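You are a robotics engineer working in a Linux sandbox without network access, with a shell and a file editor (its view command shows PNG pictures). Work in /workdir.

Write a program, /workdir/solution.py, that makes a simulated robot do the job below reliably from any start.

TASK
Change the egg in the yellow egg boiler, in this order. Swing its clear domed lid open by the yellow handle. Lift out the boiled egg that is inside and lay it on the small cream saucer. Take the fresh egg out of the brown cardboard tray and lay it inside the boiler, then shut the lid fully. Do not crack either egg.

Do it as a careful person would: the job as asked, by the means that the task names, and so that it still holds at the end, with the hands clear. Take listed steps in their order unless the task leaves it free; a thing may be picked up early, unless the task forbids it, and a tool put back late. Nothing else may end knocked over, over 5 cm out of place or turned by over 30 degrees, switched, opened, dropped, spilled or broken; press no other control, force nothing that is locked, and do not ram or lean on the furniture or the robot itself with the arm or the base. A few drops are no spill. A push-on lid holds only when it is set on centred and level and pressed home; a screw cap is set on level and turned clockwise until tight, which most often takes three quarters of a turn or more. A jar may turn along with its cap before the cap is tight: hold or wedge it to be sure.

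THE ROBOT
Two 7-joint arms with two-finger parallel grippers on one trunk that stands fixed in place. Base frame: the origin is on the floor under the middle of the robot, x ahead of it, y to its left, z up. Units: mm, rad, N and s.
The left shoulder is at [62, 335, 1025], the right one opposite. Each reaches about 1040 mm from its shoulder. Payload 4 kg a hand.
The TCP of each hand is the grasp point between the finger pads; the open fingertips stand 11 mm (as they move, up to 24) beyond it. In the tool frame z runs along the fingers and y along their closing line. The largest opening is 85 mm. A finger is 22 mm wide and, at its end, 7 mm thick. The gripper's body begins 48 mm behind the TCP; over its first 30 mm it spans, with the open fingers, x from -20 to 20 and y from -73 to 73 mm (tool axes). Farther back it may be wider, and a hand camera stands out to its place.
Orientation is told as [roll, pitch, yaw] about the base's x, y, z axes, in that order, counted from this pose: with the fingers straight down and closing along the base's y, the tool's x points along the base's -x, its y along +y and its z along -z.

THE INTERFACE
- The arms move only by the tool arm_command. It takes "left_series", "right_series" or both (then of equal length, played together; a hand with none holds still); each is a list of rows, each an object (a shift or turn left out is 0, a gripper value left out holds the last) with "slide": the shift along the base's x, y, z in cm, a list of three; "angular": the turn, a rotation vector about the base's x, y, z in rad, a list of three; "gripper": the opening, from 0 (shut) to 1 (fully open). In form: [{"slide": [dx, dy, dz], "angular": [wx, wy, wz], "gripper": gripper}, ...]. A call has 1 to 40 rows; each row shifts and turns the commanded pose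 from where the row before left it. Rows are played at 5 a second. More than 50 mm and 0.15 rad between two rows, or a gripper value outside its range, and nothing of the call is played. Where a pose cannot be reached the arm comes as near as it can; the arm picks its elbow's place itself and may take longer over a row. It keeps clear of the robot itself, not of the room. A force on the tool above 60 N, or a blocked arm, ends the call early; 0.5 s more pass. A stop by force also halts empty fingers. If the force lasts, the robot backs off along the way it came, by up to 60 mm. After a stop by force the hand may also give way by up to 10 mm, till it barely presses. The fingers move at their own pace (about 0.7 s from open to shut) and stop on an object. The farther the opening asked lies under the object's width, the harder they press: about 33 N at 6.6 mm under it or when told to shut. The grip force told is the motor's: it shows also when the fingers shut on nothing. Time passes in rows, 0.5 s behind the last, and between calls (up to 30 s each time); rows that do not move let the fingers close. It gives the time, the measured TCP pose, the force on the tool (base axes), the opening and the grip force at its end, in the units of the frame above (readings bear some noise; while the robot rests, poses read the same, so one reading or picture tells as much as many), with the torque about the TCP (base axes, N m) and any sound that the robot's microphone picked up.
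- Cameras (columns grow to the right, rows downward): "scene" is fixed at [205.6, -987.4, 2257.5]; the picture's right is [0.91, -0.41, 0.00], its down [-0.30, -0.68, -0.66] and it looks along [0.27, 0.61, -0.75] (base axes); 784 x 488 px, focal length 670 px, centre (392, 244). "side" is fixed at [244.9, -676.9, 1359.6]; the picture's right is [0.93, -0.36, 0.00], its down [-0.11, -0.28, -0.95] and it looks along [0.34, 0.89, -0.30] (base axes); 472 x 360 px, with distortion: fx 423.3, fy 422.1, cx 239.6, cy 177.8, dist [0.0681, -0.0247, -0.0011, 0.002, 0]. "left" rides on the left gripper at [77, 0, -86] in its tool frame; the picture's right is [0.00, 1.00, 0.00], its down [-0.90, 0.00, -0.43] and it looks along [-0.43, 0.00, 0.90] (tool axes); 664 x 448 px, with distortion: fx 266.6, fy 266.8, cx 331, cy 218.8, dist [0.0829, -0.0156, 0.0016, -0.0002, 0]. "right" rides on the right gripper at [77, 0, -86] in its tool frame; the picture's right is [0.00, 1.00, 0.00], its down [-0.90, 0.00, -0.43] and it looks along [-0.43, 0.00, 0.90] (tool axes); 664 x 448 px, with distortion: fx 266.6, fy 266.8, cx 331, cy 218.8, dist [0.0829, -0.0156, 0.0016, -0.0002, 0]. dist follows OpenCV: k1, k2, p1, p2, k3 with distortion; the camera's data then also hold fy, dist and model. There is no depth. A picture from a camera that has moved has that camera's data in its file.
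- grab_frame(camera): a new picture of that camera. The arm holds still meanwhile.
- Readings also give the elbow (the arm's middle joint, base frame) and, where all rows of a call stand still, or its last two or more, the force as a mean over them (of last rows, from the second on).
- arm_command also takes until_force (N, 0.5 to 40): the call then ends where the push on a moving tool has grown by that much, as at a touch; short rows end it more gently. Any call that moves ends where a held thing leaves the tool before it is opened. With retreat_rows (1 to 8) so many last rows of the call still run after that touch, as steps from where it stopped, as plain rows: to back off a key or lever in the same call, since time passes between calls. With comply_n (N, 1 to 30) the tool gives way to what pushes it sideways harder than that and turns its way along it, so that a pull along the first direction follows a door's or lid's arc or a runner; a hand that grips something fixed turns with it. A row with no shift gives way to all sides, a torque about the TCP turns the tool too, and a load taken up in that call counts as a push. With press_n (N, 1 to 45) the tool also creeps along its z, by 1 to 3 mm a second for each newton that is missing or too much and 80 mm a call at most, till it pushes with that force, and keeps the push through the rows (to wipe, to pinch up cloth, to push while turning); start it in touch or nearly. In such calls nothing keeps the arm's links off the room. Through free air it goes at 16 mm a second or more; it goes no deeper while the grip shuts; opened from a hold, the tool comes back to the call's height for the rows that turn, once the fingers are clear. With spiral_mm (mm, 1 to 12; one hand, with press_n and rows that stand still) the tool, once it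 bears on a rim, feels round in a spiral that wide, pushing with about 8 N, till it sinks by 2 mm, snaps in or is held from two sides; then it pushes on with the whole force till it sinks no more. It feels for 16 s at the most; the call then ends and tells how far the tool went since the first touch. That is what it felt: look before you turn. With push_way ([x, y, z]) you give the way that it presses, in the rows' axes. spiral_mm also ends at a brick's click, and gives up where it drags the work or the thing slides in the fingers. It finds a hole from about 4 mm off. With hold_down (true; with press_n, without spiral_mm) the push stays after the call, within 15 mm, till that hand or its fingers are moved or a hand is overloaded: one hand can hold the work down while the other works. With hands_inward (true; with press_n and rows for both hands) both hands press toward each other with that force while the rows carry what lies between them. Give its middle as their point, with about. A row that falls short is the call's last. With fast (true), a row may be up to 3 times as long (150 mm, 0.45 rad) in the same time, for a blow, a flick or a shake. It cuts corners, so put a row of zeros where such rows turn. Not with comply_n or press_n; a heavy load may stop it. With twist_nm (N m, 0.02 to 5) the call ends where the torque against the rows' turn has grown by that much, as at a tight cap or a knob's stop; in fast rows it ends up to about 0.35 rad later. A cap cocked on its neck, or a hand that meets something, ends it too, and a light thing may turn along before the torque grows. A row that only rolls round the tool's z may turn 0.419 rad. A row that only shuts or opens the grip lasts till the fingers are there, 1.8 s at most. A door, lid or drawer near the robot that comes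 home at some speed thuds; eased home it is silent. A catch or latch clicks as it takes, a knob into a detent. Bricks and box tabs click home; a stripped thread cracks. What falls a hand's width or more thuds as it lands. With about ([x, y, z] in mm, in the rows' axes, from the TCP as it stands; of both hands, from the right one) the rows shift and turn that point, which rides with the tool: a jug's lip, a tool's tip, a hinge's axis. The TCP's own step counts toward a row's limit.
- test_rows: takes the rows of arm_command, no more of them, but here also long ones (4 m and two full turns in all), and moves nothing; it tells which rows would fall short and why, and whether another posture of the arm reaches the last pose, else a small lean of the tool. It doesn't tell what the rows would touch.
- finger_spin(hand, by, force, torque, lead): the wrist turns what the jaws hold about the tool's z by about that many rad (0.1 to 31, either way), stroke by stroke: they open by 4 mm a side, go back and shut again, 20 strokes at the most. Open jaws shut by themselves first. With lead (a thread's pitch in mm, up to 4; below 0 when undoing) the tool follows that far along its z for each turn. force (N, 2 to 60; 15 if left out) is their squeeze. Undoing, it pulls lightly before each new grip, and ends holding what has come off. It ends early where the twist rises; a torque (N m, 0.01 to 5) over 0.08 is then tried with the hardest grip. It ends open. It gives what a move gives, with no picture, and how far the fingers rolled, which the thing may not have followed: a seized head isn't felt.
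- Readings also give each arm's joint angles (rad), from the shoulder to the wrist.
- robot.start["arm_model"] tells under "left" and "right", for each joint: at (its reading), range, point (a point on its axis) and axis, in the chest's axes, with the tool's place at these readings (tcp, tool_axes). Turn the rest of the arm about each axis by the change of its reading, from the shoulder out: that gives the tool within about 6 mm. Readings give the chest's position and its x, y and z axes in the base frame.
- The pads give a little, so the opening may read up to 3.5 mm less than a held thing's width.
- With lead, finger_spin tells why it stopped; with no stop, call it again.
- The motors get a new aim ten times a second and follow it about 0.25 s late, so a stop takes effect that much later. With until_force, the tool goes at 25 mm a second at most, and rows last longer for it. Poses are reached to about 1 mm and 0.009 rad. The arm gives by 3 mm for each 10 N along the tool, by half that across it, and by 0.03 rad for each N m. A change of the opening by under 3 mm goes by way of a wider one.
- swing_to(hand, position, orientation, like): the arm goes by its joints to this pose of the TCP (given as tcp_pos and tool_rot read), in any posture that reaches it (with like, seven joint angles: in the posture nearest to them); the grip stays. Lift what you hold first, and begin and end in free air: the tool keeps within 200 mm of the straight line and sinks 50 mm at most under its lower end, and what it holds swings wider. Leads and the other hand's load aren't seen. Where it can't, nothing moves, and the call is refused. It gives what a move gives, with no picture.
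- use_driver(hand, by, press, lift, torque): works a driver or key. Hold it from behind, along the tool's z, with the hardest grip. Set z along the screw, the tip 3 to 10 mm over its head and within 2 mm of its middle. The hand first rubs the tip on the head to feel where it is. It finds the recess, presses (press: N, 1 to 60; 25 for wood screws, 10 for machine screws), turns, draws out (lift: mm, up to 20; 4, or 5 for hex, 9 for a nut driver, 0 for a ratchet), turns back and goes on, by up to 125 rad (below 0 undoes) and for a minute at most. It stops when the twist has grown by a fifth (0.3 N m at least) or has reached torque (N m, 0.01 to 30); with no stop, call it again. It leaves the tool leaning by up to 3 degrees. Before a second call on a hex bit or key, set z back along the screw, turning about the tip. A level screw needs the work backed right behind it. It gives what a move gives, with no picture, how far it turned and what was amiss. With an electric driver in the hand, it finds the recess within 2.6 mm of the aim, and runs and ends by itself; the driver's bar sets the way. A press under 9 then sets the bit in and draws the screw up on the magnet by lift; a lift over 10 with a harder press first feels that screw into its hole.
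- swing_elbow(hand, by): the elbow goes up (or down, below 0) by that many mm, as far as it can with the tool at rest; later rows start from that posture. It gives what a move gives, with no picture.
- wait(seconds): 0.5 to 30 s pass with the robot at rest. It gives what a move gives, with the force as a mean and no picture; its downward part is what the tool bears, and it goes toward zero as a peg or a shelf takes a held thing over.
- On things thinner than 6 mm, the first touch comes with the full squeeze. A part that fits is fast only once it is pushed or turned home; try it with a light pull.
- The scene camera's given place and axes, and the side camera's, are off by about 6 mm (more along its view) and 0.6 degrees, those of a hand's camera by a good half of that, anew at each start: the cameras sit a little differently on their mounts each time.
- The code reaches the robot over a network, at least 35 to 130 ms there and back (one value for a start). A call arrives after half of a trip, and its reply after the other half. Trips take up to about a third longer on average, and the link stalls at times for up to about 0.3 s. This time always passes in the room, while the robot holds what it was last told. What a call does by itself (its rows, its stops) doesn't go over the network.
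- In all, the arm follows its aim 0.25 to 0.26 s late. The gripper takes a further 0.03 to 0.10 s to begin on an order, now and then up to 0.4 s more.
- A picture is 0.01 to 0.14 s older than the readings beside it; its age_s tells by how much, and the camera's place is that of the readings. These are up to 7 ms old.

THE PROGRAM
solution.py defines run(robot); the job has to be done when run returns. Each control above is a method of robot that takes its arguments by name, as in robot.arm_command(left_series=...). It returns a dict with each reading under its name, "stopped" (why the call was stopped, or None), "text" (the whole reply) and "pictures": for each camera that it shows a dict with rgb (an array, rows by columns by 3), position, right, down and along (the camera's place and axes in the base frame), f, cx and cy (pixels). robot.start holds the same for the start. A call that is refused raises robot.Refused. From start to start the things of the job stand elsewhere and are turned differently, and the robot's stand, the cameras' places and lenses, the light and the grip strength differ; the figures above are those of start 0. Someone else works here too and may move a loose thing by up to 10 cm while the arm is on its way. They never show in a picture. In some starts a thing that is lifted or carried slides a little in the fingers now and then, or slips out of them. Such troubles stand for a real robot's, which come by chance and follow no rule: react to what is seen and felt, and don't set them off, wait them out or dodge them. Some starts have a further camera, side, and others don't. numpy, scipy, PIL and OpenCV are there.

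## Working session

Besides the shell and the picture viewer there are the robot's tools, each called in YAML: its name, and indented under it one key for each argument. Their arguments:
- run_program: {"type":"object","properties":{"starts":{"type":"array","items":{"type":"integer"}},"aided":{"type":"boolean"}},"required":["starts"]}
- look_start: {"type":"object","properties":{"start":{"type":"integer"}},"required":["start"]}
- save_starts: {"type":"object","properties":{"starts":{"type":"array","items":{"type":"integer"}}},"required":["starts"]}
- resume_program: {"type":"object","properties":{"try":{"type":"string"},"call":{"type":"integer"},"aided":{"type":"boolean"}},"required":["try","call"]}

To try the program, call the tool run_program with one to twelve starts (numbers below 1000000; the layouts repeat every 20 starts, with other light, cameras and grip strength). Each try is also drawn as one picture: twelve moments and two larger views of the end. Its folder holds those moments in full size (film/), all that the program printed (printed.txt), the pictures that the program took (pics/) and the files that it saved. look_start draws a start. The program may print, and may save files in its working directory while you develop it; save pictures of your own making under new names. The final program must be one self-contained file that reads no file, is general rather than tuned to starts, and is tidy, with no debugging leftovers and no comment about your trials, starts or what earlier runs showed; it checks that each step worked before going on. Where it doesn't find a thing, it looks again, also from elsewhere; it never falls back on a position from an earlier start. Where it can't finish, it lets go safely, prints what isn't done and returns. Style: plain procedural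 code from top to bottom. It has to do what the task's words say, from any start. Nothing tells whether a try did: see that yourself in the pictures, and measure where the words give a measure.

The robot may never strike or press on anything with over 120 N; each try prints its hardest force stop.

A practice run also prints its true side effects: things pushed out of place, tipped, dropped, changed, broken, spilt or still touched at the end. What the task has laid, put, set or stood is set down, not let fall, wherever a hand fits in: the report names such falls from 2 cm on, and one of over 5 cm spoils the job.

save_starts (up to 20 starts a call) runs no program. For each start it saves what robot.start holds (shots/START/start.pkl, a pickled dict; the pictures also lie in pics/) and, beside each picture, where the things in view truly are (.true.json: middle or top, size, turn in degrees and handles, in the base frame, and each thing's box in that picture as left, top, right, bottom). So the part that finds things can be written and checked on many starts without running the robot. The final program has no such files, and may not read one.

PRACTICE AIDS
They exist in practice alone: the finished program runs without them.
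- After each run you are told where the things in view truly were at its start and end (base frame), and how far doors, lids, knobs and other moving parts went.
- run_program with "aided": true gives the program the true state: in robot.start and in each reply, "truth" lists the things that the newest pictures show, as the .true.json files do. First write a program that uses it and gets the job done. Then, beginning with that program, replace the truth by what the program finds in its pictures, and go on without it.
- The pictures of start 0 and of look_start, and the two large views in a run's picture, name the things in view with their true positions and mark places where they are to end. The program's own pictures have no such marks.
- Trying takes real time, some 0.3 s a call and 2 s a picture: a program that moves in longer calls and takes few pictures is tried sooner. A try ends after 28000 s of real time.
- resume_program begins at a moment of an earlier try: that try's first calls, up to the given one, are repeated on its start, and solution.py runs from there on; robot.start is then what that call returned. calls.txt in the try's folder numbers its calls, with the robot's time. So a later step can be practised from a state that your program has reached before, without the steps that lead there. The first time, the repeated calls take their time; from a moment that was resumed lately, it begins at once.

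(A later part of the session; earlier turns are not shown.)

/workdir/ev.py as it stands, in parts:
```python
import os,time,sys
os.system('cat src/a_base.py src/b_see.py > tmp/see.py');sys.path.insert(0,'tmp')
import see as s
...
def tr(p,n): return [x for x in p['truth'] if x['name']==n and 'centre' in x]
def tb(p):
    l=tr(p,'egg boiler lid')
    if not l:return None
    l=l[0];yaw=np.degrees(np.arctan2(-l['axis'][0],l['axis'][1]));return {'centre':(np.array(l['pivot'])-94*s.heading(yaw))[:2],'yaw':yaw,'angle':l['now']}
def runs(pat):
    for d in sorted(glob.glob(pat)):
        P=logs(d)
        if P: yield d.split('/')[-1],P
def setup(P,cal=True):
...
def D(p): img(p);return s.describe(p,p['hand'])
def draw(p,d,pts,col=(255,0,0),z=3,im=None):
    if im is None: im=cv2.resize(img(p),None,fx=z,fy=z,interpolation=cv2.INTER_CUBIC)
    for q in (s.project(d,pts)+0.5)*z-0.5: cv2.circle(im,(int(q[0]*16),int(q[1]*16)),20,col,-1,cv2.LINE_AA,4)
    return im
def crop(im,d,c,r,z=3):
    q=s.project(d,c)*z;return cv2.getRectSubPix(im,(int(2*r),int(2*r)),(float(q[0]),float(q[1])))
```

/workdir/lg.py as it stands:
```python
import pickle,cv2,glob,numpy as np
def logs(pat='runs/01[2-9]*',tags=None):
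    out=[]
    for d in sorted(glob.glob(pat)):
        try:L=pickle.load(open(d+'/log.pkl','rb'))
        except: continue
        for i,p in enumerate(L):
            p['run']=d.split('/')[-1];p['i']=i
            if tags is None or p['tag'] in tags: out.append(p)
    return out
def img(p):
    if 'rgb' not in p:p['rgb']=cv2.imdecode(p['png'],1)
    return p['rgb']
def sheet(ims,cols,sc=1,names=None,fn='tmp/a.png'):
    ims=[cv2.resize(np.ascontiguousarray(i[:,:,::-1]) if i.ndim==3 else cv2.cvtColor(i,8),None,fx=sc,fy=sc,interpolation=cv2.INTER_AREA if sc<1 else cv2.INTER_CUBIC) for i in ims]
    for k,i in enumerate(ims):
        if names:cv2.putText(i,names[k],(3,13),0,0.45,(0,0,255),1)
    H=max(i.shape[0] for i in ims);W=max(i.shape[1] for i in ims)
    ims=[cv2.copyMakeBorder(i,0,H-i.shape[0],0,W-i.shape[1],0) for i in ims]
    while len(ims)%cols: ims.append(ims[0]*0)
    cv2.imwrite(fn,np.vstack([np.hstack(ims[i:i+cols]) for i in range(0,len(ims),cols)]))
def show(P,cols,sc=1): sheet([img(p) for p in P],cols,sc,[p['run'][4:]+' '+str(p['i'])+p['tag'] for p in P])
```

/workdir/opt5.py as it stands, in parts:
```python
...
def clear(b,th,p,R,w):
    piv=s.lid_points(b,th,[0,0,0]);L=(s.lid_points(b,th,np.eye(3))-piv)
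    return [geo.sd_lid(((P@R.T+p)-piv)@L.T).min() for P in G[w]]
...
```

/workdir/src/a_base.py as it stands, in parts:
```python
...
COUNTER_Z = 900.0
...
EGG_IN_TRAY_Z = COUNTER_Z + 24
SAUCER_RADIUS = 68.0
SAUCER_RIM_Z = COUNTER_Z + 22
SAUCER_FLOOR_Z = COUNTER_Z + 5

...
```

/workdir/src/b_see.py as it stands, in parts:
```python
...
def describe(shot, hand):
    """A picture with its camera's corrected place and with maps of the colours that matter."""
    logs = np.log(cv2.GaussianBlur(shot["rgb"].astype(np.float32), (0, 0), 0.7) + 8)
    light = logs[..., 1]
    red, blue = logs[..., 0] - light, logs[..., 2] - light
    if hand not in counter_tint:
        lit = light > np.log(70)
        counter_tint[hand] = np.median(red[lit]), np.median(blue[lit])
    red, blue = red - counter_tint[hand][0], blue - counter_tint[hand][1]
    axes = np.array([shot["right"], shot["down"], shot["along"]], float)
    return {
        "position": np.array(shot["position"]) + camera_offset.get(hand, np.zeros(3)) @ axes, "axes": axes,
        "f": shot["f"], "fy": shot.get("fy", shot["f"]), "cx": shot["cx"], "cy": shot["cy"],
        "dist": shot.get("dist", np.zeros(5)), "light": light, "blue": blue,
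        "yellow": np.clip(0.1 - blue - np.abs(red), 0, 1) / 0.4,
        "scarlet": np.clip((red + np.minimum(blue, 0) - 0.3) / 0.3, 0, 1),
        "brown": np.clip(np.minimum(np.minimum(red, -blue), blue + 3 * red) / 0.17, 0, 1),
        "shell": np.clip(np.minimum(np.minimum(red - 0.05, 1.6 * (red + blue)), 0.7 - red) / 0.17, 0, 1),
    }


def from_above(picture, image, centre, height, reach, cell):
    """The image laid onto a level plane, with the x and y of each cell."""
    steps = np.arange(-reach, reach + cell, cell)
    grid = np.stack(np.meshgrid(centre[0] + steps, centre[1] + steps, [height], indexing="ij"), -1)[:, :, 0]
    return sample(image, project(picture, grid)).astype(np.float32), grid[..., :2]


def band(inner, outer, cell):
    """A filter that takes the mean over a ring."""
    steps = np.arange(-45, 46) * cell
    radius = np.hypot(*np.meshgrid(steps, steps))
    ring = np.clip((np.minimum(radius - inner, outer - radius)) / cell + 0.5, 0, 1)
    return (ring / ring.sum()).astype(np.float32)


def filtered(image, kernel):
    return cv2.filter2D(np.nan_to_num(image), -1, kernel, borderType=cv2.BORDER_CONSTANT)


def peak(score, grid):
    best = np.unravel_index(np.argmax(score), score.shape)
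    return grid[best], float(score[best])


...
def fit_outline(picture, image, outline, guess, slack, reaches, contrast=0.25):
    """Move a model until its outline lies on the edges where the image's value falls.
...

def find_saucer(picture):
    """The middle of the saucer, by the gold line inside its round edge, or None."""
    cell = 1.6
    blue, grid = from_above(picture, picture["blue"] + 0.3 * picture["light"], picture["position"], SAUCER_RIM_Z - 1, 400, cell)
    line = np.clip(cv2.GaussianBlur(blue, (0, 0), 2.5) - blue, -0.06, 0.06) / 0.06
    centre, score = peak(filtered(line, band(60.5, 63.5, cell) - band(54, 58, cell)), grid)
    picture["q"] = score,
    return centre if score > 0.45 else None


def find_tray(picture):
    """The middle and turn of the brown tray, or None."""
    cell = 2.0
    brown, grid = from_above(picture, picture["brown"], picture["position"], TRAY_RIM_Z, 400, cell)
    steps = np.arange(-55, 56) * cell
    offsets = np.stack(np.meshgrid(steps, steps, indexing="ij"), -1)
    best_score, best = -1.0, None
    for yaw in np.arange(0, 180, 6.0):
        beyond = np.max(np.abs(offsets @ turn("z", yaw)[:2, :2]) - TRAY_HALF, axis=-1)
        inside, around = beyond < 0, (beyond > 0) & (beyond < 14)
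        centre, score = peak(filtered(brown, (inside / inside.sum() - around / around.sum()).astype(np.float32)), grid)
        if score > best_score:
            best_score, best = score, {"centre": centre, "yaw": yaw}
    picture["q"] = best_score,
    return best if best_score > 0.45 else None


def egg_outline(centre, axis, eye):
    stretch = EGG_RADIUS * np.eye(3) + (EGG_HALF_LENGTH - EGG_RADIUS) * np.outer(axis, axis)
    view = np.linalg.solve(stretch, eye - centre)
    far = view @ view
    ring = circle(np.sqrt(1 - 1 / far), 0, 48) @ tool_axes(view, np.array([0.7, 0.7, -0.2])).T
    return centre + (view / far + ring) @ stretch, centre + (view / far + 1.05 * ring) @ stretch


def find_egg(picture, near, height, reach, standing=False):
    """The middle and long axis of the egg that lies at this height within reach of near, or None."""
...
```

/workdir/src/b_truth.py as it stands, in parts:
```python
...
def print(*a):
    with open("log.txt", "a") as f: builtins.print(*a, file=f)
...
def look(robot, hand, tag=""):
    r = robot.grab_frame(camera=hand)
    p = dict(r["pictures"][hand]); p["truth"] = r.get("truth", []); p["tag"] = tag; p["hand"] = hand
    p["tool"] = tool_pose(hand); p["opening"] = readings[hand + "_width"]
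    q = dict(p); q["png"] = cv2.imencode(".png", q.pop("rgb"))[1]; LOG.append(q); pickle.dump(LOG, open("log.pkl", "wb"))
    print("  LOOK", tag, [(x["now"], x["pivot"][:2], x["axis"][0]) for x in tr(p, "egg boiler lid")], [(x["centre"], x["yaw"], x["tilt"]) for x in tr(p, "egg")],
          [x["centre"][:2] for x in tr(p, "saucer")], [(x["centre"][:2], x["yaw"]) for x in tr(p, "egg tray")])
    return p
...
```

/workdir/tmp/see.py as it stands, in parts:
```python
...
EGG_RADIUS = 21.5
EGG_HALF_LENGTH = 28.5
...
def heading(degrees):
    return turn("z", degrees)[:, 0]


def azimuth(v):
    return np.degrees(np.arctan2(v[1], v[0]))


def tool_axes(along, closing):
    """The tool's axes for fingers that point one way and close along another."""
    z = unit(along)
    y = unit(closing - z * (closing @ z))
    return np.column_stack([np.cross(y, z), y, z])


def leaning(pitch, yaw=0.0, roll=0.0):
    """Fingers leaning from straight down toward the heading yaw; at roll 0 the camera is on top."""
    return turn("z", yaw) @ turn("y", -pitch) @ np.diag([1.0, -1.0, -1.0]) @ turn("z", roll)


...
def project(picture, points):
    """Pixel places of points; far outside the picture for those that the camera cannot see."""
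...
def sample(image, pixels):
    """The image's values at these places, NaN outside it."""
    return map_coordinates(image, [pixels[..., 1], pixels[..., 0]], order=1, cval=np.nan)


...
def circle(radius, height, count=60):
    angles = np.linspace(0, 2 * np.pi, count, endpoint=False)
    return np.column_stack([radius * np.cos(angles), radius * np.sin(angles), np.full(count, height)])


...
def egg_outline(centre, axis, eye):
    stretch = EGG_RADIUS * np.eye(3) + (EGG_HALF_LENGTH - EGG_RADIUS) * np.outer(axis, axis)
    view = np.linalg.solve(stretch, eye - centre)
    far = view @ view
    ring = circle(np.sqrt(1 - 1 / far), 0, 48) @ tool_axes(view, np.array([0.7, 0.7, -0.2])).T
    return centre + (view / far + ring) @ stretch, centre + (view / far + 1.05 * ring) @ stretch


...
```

View /workdir/tmp/a.png

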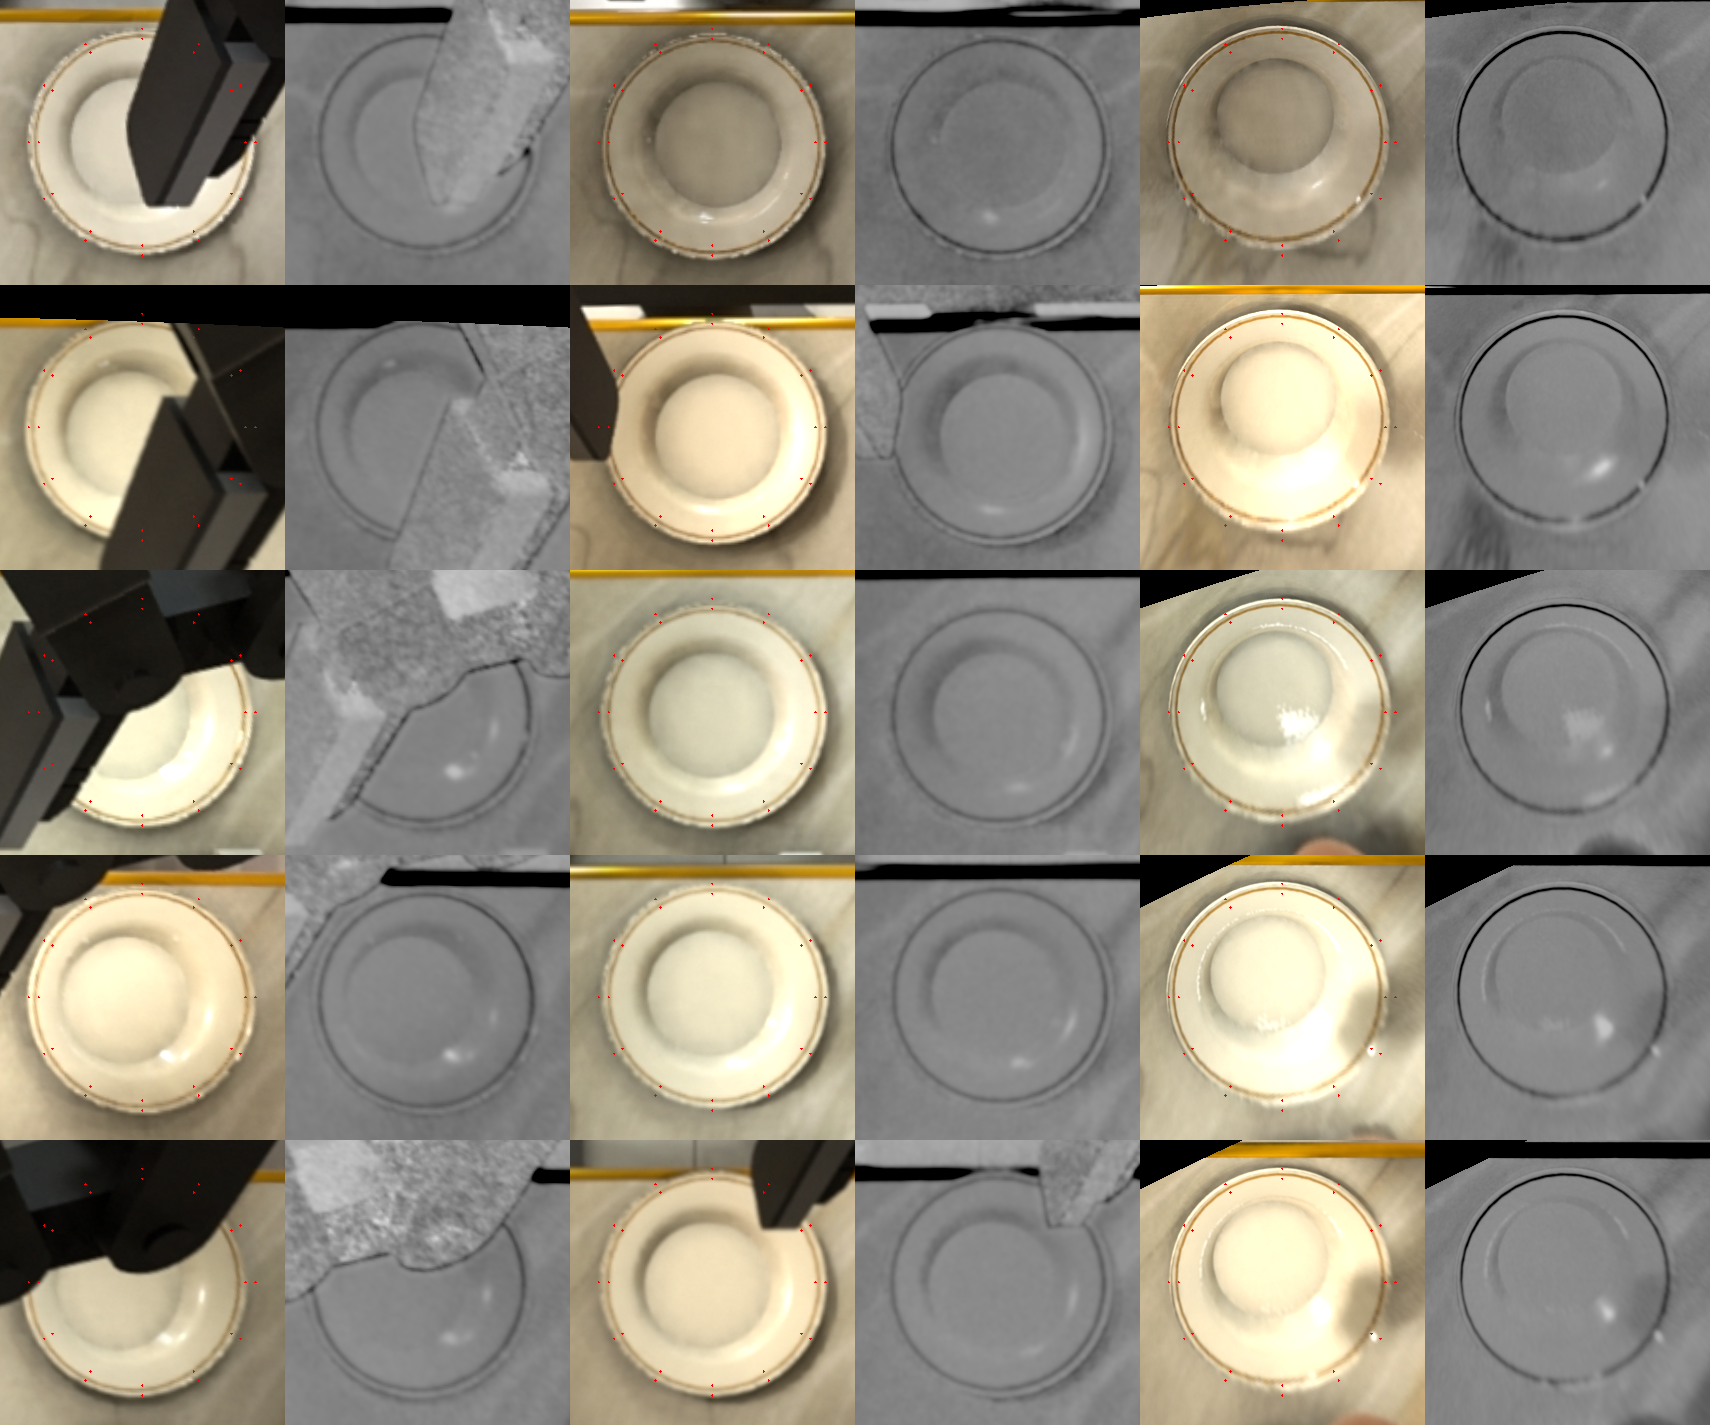

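```bash
cd /workdir; cat > t.py <<'E'
from ev import *
from scipy.optimize import minimize
DD=[]
for name,P in runs('runs/01[23]_start*'):
    cal=setup(P,True);T=None
    for p in P:
        if tr(p,'saucer'): T=np.array(tr(p,'saucer')[0]['centre'][:2])
        if p['tag'] in('saucer_survey','saucer_high','saucer_done','saucer_low'):
            d=D(p);d['l']=np.clip(cv2.GaussianBlur(d['blue'],(0,0),3)-d['blue'],0,.08);DD.append((d,T))
for z in(912,914,915,916,917,918,920):
    print(z,[round(1000*np.mean([np.nanmean(s.sample(d['l'],s.project(d,s.circle(r,z)+[*T,0]))) for d,T in DD])) for r in(61,62,62.5,63,63.5,64,65)])
E
python t.py 2>/dev/null
```

```text
912 [7, 12, 13, 13, 14, 14, 14]
914 [7, 13, 17, 19, 20, 19, 18]
915 [6, 16, 20, 22, 23, 22, 21]
916 [5, 18, 24, 27, 27, 26, 25]
917 [6, 18, 27, 33, 33, 31, 27]
918 [9, 21, 30, 37, 38, 33, 21]
920 [17, 22, 24, 25, 26, 23, 13]
```

```bash
cd /workdir; python - <<'E'
s=open('src/b_see.py').read()
a=s.index('def find_saucer');b=s.index('def find_tray')
s=s[:a]+'''def find_saucer(picture):
    """The middle of the saucer, by the thin gold line that runs round its cream edge, or None."""
    cell = 1.5
    blue, grid = from_above(picture, picture["blue"], picture["position"], SAUCER_LINE_Z, 450, cell)
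    cream, _ = from_above(picture, picture["cream"], picture["position"], SAUCER_LINE_Z, 450, cell)
    line = cv2.morphologyEx(np.nan_to_num(blue), cv2.MORPH_BLACKHAT, np.ones((5, 5), np.uint8))
    line = np.clip(line / 0.05, 0, 1) * filtered(cream, band(-5, 9, cell))
    on_line = band(SAUCER_LINE_RADIUS - 1.5, SAUCER_LINE_RADIUS + 1.5, cell)
    centre, score = peak(filtered(line, on_line - band(SAUCER_LINE_RADIUS - 10, SAUCER_LINE_RADIUS - 5, cell)), grid)
    picture["q"] = score,
    return centre if score > 0.3 else None


'''+s[b:]
s=s.replace('''        "scarlet":''','''        "cream": ((np.maximum(np.abs(red), np.abs(blue)) < 0.2) & (light > np.log(65))).astype(np.float32),
        "scarlet":''')
open('src/b_see.py','w').write(s)
s=open('src/a_base.py').read()
s=s.replace('''SAUCER_RADIUS = 68.0
SAUCER_RIM_Z = COUNTER_Z + 22
''','''SAUCER_LINE_RADIUS = 63.3
SAUCER_LINE_Z = COUNTER_Z + 18
''')
open('src/a_base.py','w').write(s)
E
cat >> ev.py <<'E'
import collections
R=collections.defaultdict(list)
def rep(R,mean=False):
  for k,v in R.items():
    v=np.array(v,float);print(k,len(v),'none',np.isnan(v[:,-1]).sum(),'min',np.nanmin(v,0),'max',np.nanmax(v,0),*(('mean',np.nanmean(v,0)) if mean else ()))
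PK=[]
_pk=s.peak
def pk(sc,g): PK.append((sc,g));return _pk(sc,g)
s.peak=pk
E
cat > t.py <<'E'
from ev import *
for name,P in runs('runs/01[23]_start*'):
    cal=setup(P,True);T=None
    for p in P:
        if tr(p,'saucer'): T=np.array(tr(p,'saucer')[0]['centre'][:2])
        if T is None or p['tag'] in('side','sideend','front'): continue
        d=D(p);PK.clear();t0=time.time();c=s.find_saucer(d);sc,grid=PK[0]
        near=np.linalg.norm(grid-T,axis=-1)
        R[p['tag']].append([100*sc[near<5].max(initial=0),100*sc[near>12].max(),time.time()-t0,np.nan if c is None else np.linalg.norm(c-T)])
rep(R)
E
python t.py 2>/dev/null
```

```text
survey 9 none 0 min [35.3 19.9  0.1  0.8] max [78.  24.9  0.2  3.8]
boiler 55 none 25 min [14.9  7.5  0.1  0.6] max [62.4 22.4  0.2  4.2]
saucer_survey 9 none 0 min [60.3 10.1  0.1  0.4] max [85.5 14.9  0.2  3. ]
potegg_far 9 none 9 min [0.  7.6 0.2 nan] max [25.  10.5  0.2  nan]
potegg_near 9 none 9 min [0.  8.4 0.1 nan] max [ 0.  12.9  0.2  nan]
held 9 none 9 min [0.  6.2 0.2 nan] max [0.  9.4 0.2 nan]
saucer_high 9 none 0 min [74.   8.7  0.1  0.6] max [81.3 13.7  0.2  3.1]
saucer_low 9 none 0 min [52.2  9.8  0.2  0.5] max [68.6 13.3  0.2  4.8]
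saucer_done 9 none 0 min [79.1  9.   0.1  0.4] max [88.9 13.8  0.2  4.2]
tray_survey 9 none 2 min [0.  8.7 0.2 0.3] max [88.4 11.1  0.2  2.6]
tray_near 18 none 18 min [0.  8.3 0.1 nan] max [18.4 12.1  0.2  nan]
pinch 9 none 9 min [0.  5.7 0.2 nan] max [12.3  8.3  0.2  nan]
pot_held 9 none 9 min [0.  9.1 0.2 nan] max [13.7 11.9  0.2  nan]
```

```bash
cd /workdir; sed -i 's/    return centre if score > 0.3 else None/    return centre if score > 0.35 else None/' src/b_see.py; cat > t.py <<'E'
from ev import *
for name,P in runs('runs/01[23]_start*'):
    cal=setup(P,True);T=None
    for p in P:
        if tr(p,'egg tray'): T=tr(p,'egg tray')[0]
        if T is None or p['tag'] not in('survey','tray_survey','tray_near','potegg_far','saucer_survey'): continue
        d=D(p);PK.clear();t0=time.time();c=s.find_tray(d);sc=np.max([k[0] for k in PK],0);grid=PK[0][1]
        near=np.linalg.norm(grid-T['centre'][:2],axis=-1)
        e=[np.nan]*3 if c is None else [*(c['centre']-T['centre'][:2]),(c['yaw']-T['yaw']+90)%180-90]
        R[p['tag'],p['i']].append([100*sc[near<10].max(initial=0),100*sc[near>60].max(),time.time()-t0,*e])
rep(R)
R.clear()
def te(e):
    t=np.radians(e['tilt']);return np.array(e['centre']),s.heading(e['yaw']+90)*np.sin(t)+s.UP*np.cos(t)
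for name,P in runs('runs/01[23]_start*'):
    cal=setup(P,True);T=None
    for p in P:
        if p['tag'] not in('tray_survey','tray_near','potegg_far','potegg_near','saucer_done') and p['i'] not in(19,22): continue
        d=D(p)
        if tb(p): B=tb(p)
        if tr(p,'egg tray'): T=tr(p,'egg tray')[0]
        if tr(p,'saucer'): S=tr(p,'saucer')[0]
        if 'tray' in p['tag']: a=(np.array(T['centre'][:2]),924,80,False)
        elif 'saucer' in p['tag']: a=(np.array(S['centre'][:2]),927,50,True)
        else: a=(B['centre'],983,70,True)
        c,ax=te(min(tr(p,'egg'),key=lambda e:np.linalg.norm(np.array(e['centre'][:2])-a[0])))
        t0=time.time();e=s.find_egg(d,*a)
        R[p['tag'],p['i']].append([*(np.array(d.get('q',(0,0)))*100),c[2],time.time()-t0]+([np.nan]*4 if e is None else [*(e['centre']-c),np.degrees(np.arccos(min(1,abs(ax@e['axis']))))]))
rep(R)
E
python t.py 2>/dev/null
```

```text
('survey', 0) 9 none 1 min [38.3 36.3  0.3 -0.3 -0.1  0. ] max [84.1 41.7  0.3  2.5 20.9  0. ]
('saucer_survey', 7) 9 none 0 min [ 29.4  45.1   0.3  -1.9   3.4 -90. ] max [75.3 62.   0.3  6.6 62.2  0. ]
('potegg_far', 8) 9 none 9 min [ 7.3 12.6  0.3  nan  nan  nan] max [17.  23.2  0.3  nan  nan  nan]
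('tray_survey', 14) 9 none 0 min [84.9 38.9  0.3 -0.  -1.   0. ] max [88.5 42.5  0.3  3.1  1.8  0. ]
('tray_near', 15) 9 none 0 min [74.4 43.8  0.3 -0.6  2.2  0. ] max [78.4 47.5  0.4  0.9  6.3  0. ]
('tray_near', 17) 9 none 0 min [78.9 36.5  0.3 -0.1 -0.2  0. ] max [82.9 42.7  0.3  2.3  3.5  0. ]
('potegg_far', 8) 9 none 0 min [ 93.2 100.  984.    0.3  -2.   -0.5  -1.4   4.3] max [ 98.3 100.  984.    0.4   0.6   0.9  -1.   30.1]
('potegg_near', 9) 9 none 0 min [ 92.6 100.  984.    0.3   0.1  -0.6  -4.4   1.9] max [ 99.2 100.  984.    0.4   2.1   0.5  -2.8  27.5]
('saucer_done', 13) 9 none 0 min [ 99.8  93.8 924.    0.2  -3.8  -2.6   2.6  69.7] max [100.  100.  924.    0.4   0.1  -0.3   3.   81.7]
('tray_survey', 14) 9 none 0 min [ 92.5  91.7 924.    0.1  -1.7  -3.2  -0.   15.7] max [ 97.9 100.  924.    0.2   0.9  -0.2   0.2  18.1]
('tray_near', 15) 9 none 0 min [ 87.   70.8 924.    0.2  -1.   -2.6  -0.9  15. ] max [ 91.8  91.7 924.    0.3   0.9   1.3   1.3  33.8]
('tray_near', 17) 9 none 0 min [ 90.5  97.9 924.    0.1  -1.3  -3.2  -0.2   8. ] max [ 95.  100.  924.    0.2   0.2   0.5   0.1   9.6]
('boiler', 19) 9 none 0 min [ 96.1 100.  981.    0.2  -1.1  -4.4   1.3  18.4] max [100.  100.  982.    0.3   1.8  -1.7   2.3  47.4]
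('boiler', 22) 9 none 0 min [ 49.3  56.2 981.    0.2  -1.   -5.3   1.5  37.6] max [ 64.3 100.  981.    0.4   1.8  -1.    1.9  60. ]
```

```bash
cd /workdir; cat >> ev.py <<'E'
def te(e):
    t=np.radians(e['tilt']);return np.array(e['centre']),s.heading(e['yaw']+90)*np.sin(t)+s.UP*np.cos(t)
def eggcases(pat='runs/01[23]_start*',n=99):
  for name,P in list(runs(pat))[:n]:
    cal=setup(P,True);T=None
    for p in P:
        if tb(p): B=tb(p)
        if tr(p,'egg tray'): T=tr(p,'egg tray')[0]
        if tr(p,'saucer'): S=tr(p,'saucer')[0]
        if p['tag'] not in('tray_survey','tray_near','potegg_far','potegg_near','saucer_done') and p['i'] not in(19,22): continue
        if 'tray' in p['tag']: a=(np.array(T['centre'][:2]),924,80,False)
        elif 'saucer' in p['tag']: a=(np.array(S['centre'][:2]),925,50,True)
        else: a=(B['centre'],982,70,True)
        e=min(tr(p,'egg'),key=lambda e:np.linalg.norm(np.array(e['centre'][:2])-a[0]))
        yield p,D(p),a,e
E
cat > t.py <<'E'
from ev import *
ims=[]
for p,d,a,t in eggcases(n=2):
    e=s.find_egg(d,*a);c,ax=te(t)
    print(p['tag'],t['centre'],t['size'],t['yaw'],t['tilt'],ax*10,e['centre'],e['axis']*10)
    z=1.6*np.linalg.norm(c-d['position'])/100
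    for im in(img(p),cv2.cvtColor((d['shell']*255).astype('uint8'),8)):
        im=cv2.resize(im,None,fx=z,fy=z,interpolation=cv2.INTER_CUBIC)
        draw(p,d,s.egg_outline(c,ax,d['position'])[0],(0,255,0),z,im)
        draw(p,d,s.egg_outline(e['centre'],e['axis'],d['position'])[0],(255,0,0),z,im)
        ims.append(crop(im,d,c,150,z))
sheet(ims,6,0.9)
E
python t.py
```

```text
potegg_far [715.0, -9.0, 984.0] [43.0, 43.0, 57.0] 84.0 22 [-3.7  0.4  9.3] [714.3  -9.2 981.8] [ 3.7 -1.6 -9.2]
potegg_near [715.0, -9.0, 984.0] [43.0, 43.0, 57.0] 84.0 22 [-3.7  0.4  9.3] [715.7  -9.1 980.1] [ 3.7 -1.2 -9.2]
saucer_done [392.0, 221.0, 924.0] [43.0, 43.0, 57.0] -87.0 109 [ 9.4  0.5 -3.3] [392.4 220.9 925. ] [-5.9  0.3 -8.1]
tray_survey [389.0, -93.0, 924.0] [43.0, 43.0, 57.0] -20.0 96 [ 3.4  9.3 -1. ] [389.1 -94.2 924. ] [ 0.7 10.   0. ]
tray_near [389.0, -93.0, 924.0] [43.0, 43.0, 57.0] -20.0 96 [ 3.4  9.3 -1. ] [388.  -91.7 923.4] [ 2.3 -9.7  0. ]
tray_near [417.0, -126.0, 924.0] [43.0, 43.0, 57.0] -14.0 94 [ 2.4  9.7 -0.7] [ 416.4 -127.4  923.9] [ 1.  10.  -0.1]
boiler [660.0, -6.0, 981.0] [43.0, 43.0, 57.0] -9.0 107 [ 1.5  9.4 -2.9] [660.8  -8.  982. ] [ 3.4 -9.4  0. ]
boiler [660.0, -7.0, 981.0] [43.0, 43.0, 57.0] -11.0 107 [ 1.8  9.4 -2.9] [660.4 -12.3 981.8] [ 2.2  3.2 -9.2]
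potegg_far [767.0, -9.0, 984.0] [43.0, 43.0, 57.0] 85.0 21 [-3.6  0.3  9.3] [768.   -8.9 982. ] [ 3.4 -1.3 -9.3]
potegg_near [767.0, -9.0, 984.0] [43.0, 43.0, 57.0] 85.0 21 [-3.6  0.3  9.3] [767.9  -9.  981.2] [ 3.5 -0.9 -9.3]
saucer_done [453.0, 111.0, 924.0] [43.0, 43.0, 57.0] -103.0 109 [ 9.2 -2.1 -3.3] [452.2 108.5 925.2] [-6.1  2.2 -7.6]
tray_survey [439.0, -93.0, 924.0] [43.0, 43.0, 57.0] -20.0 96 [ 3.4  9.3 -1. ] [439.7 -93.6 924.2] [ 0.5 10.   0.1]
tray_near [439.0, -93.0, 924.0] [43.0, 43.0, 57.0] -20.0 96 [ 3.4  9.3 -1. ] [439.1 -92.1 925.3] [ -0.3 -10.    0.4]
tray_near [465.0, -127.0, 924.0] [43.0, 43.0, 57.0] -13.0 94 [ 2.2  9.7 -0.7] [ 464.3 -127.2  924. ] [ -0.7 -10.    0.2]
boiler [712.0, -5.0, 981.0] [43.0, 43.0, 57.0] -9.0 107 [ 1.5  9.4 -2.9] [714.   -6.9 982.2] [ 3.6 -9.3  0. ]
boiler [712.0, -3.0, 981.0] [43.0, 43.0, 57.0] -7.0 106 [ 1.2  9.5 -2.8] [714.4  -4.1 981.6] [ 1.   7.7 -6.2]
```

View /workdir/tmp/a.png

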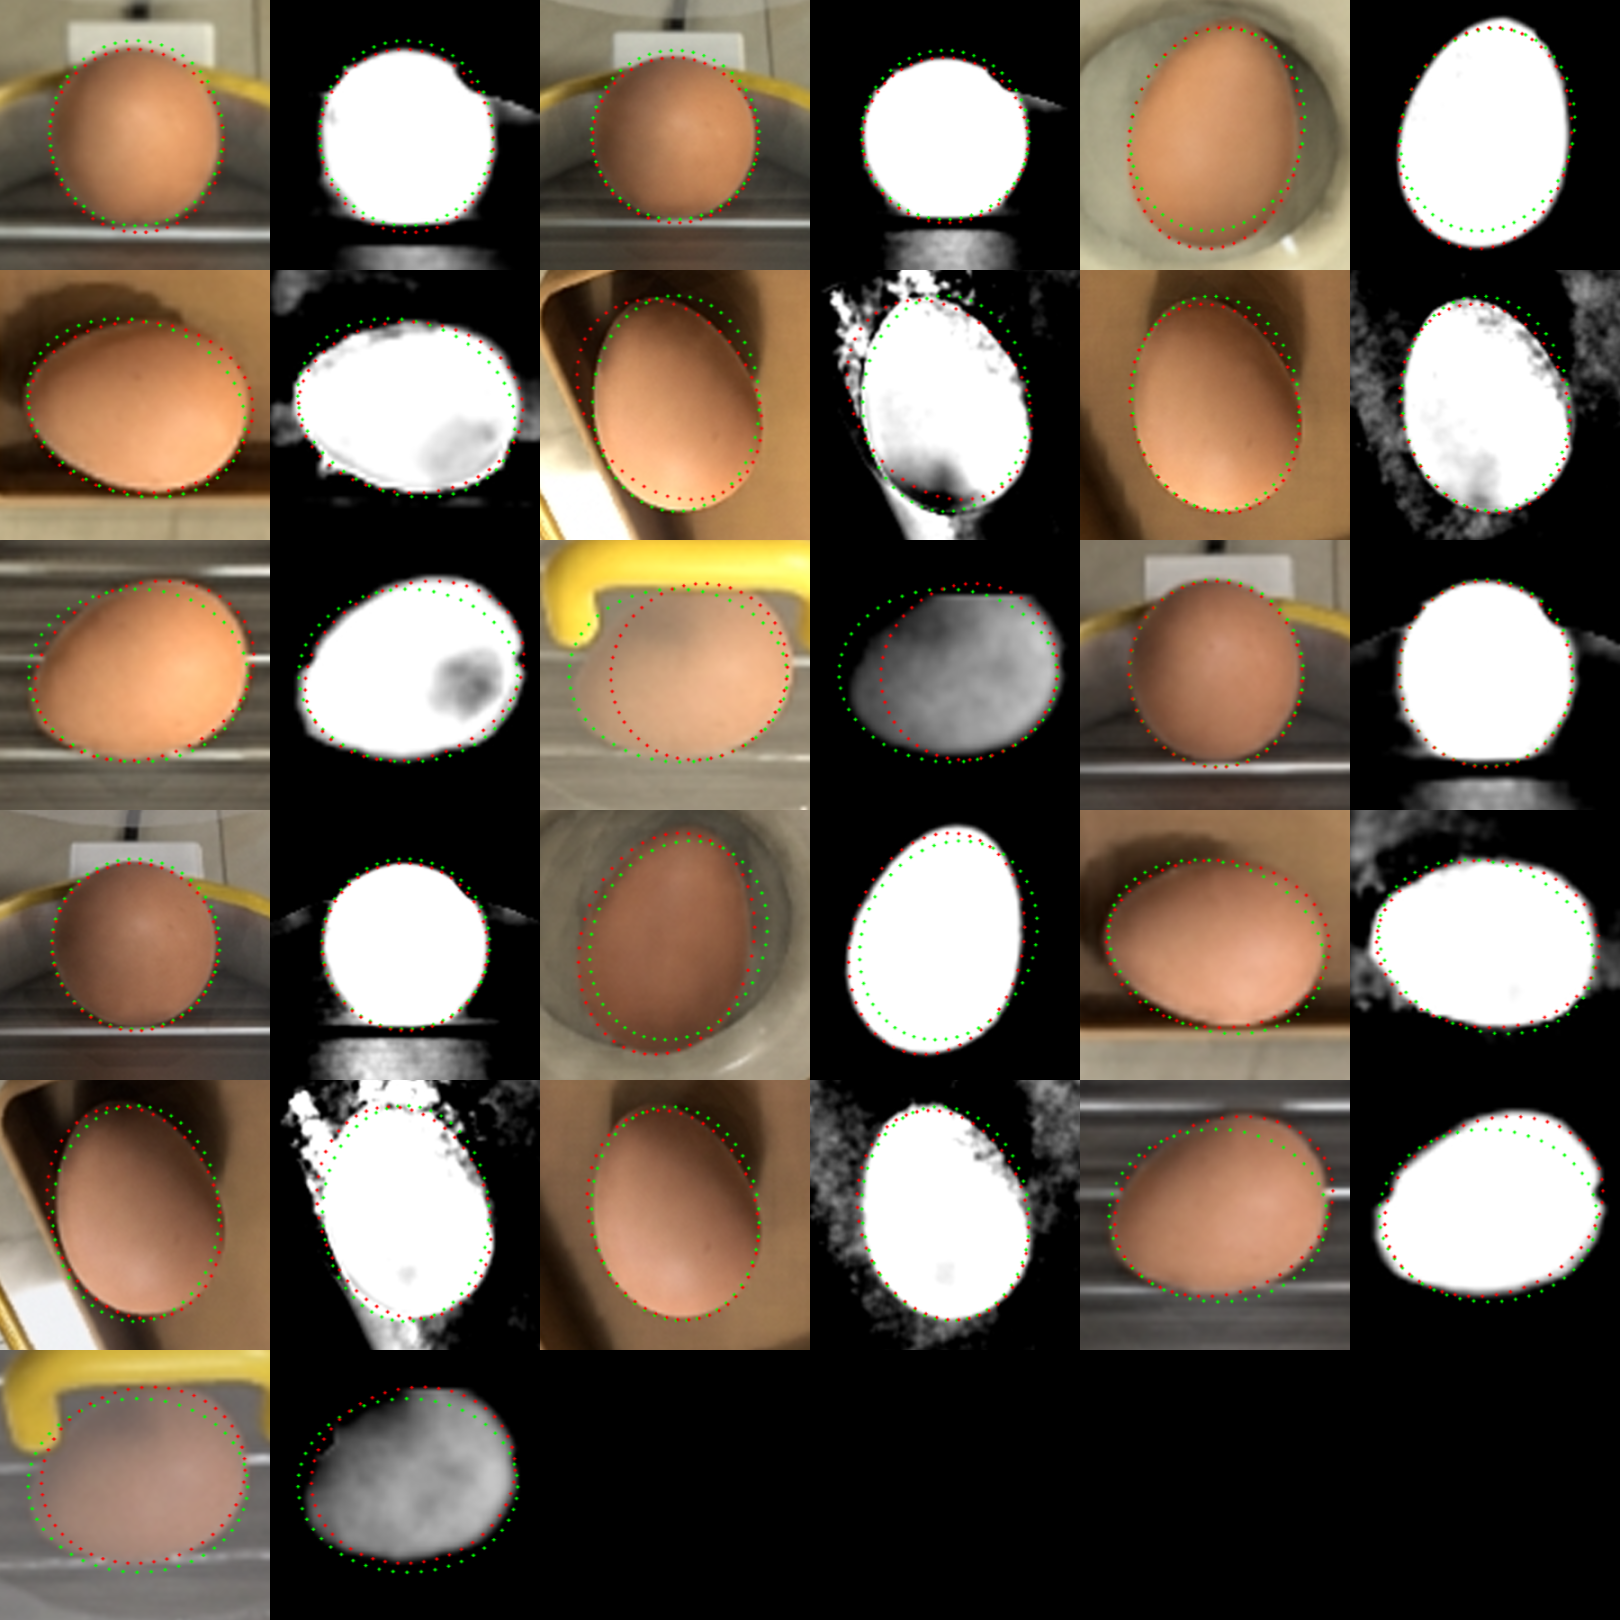

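```bash
cd /workdir; python - <<'E'
s=open('src/b_see.py').read()
a=s.index('def egg_outline')
s=s[:a]+'''def egg_outline(centre, axis, taper, eye):
    stretch = EGG_RADIUS * np.eye(3) + (EGG_HALF_LENGTH - EGG_RADIUS) * np.outer(axis, axis)
    view = np.linalg.solve(stretch, eye - centre)
    far = view @ view
    ring = view / far + circle(np.sqrt(1 - 1 / far), 0, 48) @ tool_axes(view, np.array([0.7, 0.7, -0.2])).T
    lengthwise = (ring @ axis)[:, None]
    ring = (ring - taper * lengthwise * (ring - lengthwise * axis)) @ stretch
    return centre + ring, centre + 1.05 * ring


def find_egg(picture, near, height, reach, standing=False):
    """The middle and long axis of the egg that lies at this height within reach of near, or None."""
    cell = 1.5
    shell, grid = from_above(picture, picture["shell"], near, height, reach + 45, cell)
    score = filtered(shell, band(-5, 20, cell) - 0.7 * band(33, 42, cell))
    centre, score = peak(np.where(np.linalg.norm(grid - near[:2], axis=-1) < reach, score, 0), grid)
    if score < 0.4:
        return None

    def outline(values):
        return egg_outline(values[:3], leaning(values[4], values[3])[:, 2], values[5], picture["position"])

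    shell = cv2.GaussianBlur(picture["shell"], (0, 0), 1.2)
    size = picture["f"] * EGG_RADIUS / np.linalg.norm(np.append(centre, height) - picture["position"])
    reaches = np.maximum(np.array([0.35, 0.2, 0.12]) * size, 3)
    slack = np.array([9, 9, 0.3, 40, 1.5, 0.05])
    attitudes = [(0, 20)] * standing + [(yaw, 90) for yaw in (0, 45, 90, 135)]
    fits = [fit_outline(picture, shell, outline, [*centre, height, *attitude, 0], slack, reaches, 0.15)
            for attitude in attitudes]
    values, matched = max(fits, key=lambda fit: fit[1].mean() + 0.08 * (fit[0][4] < 55))
    picture["q"] = score, matched.mean()
    return {"centre": values[:3], "axis": leaning(values[4], values[3])[:, 2], "k": values[5]} if matched.mean() > 0.45 else None
'''
s=s.replace('''        "shell": np.clip(np.minimum(np.minimum(red - 0.05, 1.6 * (red + blue)), 0.7 - red) / 0.17, 0, 1),''',
'''        "shell": np.clip(np.min([red - 0.05, 1.6 * (red + blue), 0.7 - red, 0.6 * (shade + 1.4)], axis=0) / 0.17, 0, 1),''')
s=s.replace('''    axes = np.array([shot["right"]''','''    shade = light - np.percentile(light, 80)
    axes = np.array([shot["right"]''')
open('src/b_see.py','w').write(s)
E
cat > t.py <<'E'
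from ev import *
ims=[]
for p,d,a,t in eggcases():
    t0=time.time();e=s.find_egg(d,*a);c,ax=te(t)
    x=e['axis']*np.sign(e['k'])
    R[p['tag'],p['i']].append([*(np.array(d['q'])*100),time.time()-t0,abs(e['k'])*100,np.degrees(np.arcsin(x[2])),s.azimuth(x),*(e['centre']-c)])
    if p['tag']=='tray_near' and p['i']==15:
      z=1.6*np.linalg.norm(c-d['position'])/100
      for im in(img(p),cv2.cvtColor((d['shell']*255).astype('uint8'),8)):
        im=cv2.resize(im,None,fx=z,fy=z,interpolation=cv2.INTER_CUBIC)
        draw(p,d,s.egg_outline(e['centre'],e['axis'],e['k'],d['position'])[0],(255,0,0),z,im)
        ims.append(crop(im,d,c,150,z))
sheet(ims,6,0.9);rep(R)
E
python t.py
```

```text
('potegg_far', 8) 9 none 0 min [ 93.4 100.    0.2   0.3 -69.4 -20.6  -1.4  -0.5  -2. ] max [ 98.4 100.    0.4   3.6  69.3 170.5   1.3   1.   -2. ]
('potegg_near', 9) 9 none 0 min [ 92.6 100.    0.2   6.1  67.2 151.9  -0.3  -0.3  -2.1] max [ 99.2 100.    0.4  15.2  69.2 164.5   1.5   0.8  -2.1]
('saucer_done', 13) 9 none 0 min [  99.9  100.     0.2    0.8  -63.2 -179.6   -3.5   -2.3    0.9] max [100.  100.    0.3  12.9 -46.7 178.6   0.6  -0.1   1. ]
('tray_survey', 14) 9 none 0 min [ 92.3 100.    0.2   7.2  -0.1  85.   -1.5  -2.9  -0. ] max [ 98.  100.    0.2  12.3   0.3  87.1   1.    0.1   0. ]
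('tray_near', 15) 9 none 0 min [93.5 83.3  0.2  4.5 -3.5 82.7 -1.2 -2.6 -0.1] max [ 97.1 100.    0.3  15.4   2.1  84.8   0.8   0.7   0.1]
('tray_near', 17) 9 none 0 min [91.8 97.9  0.2 14.3 -2.  84.3 -1.1 -1.4 -0.1] max [ 95.  100.    0.3  17.   -0.2  85.5   0.5   2.1   0. ]
('boiler', 19) 9 none 0 min [ 96.1 100.    0.2   9.8 -33.3  93.3  -1.   -3.5   0.1] max [100.  100.    0.3  20.   -0.3 110.9   1.5  -0.3   1.1]
('boiler', 22) 9 none 0 min [  49.6   56.2    0.3    1.4   23.7 -133.4   -0.3   -6.2    0.9] max [ 64.4 100.    0.5  11.   69.3 138.    1.9  -0.2   1. ]
```

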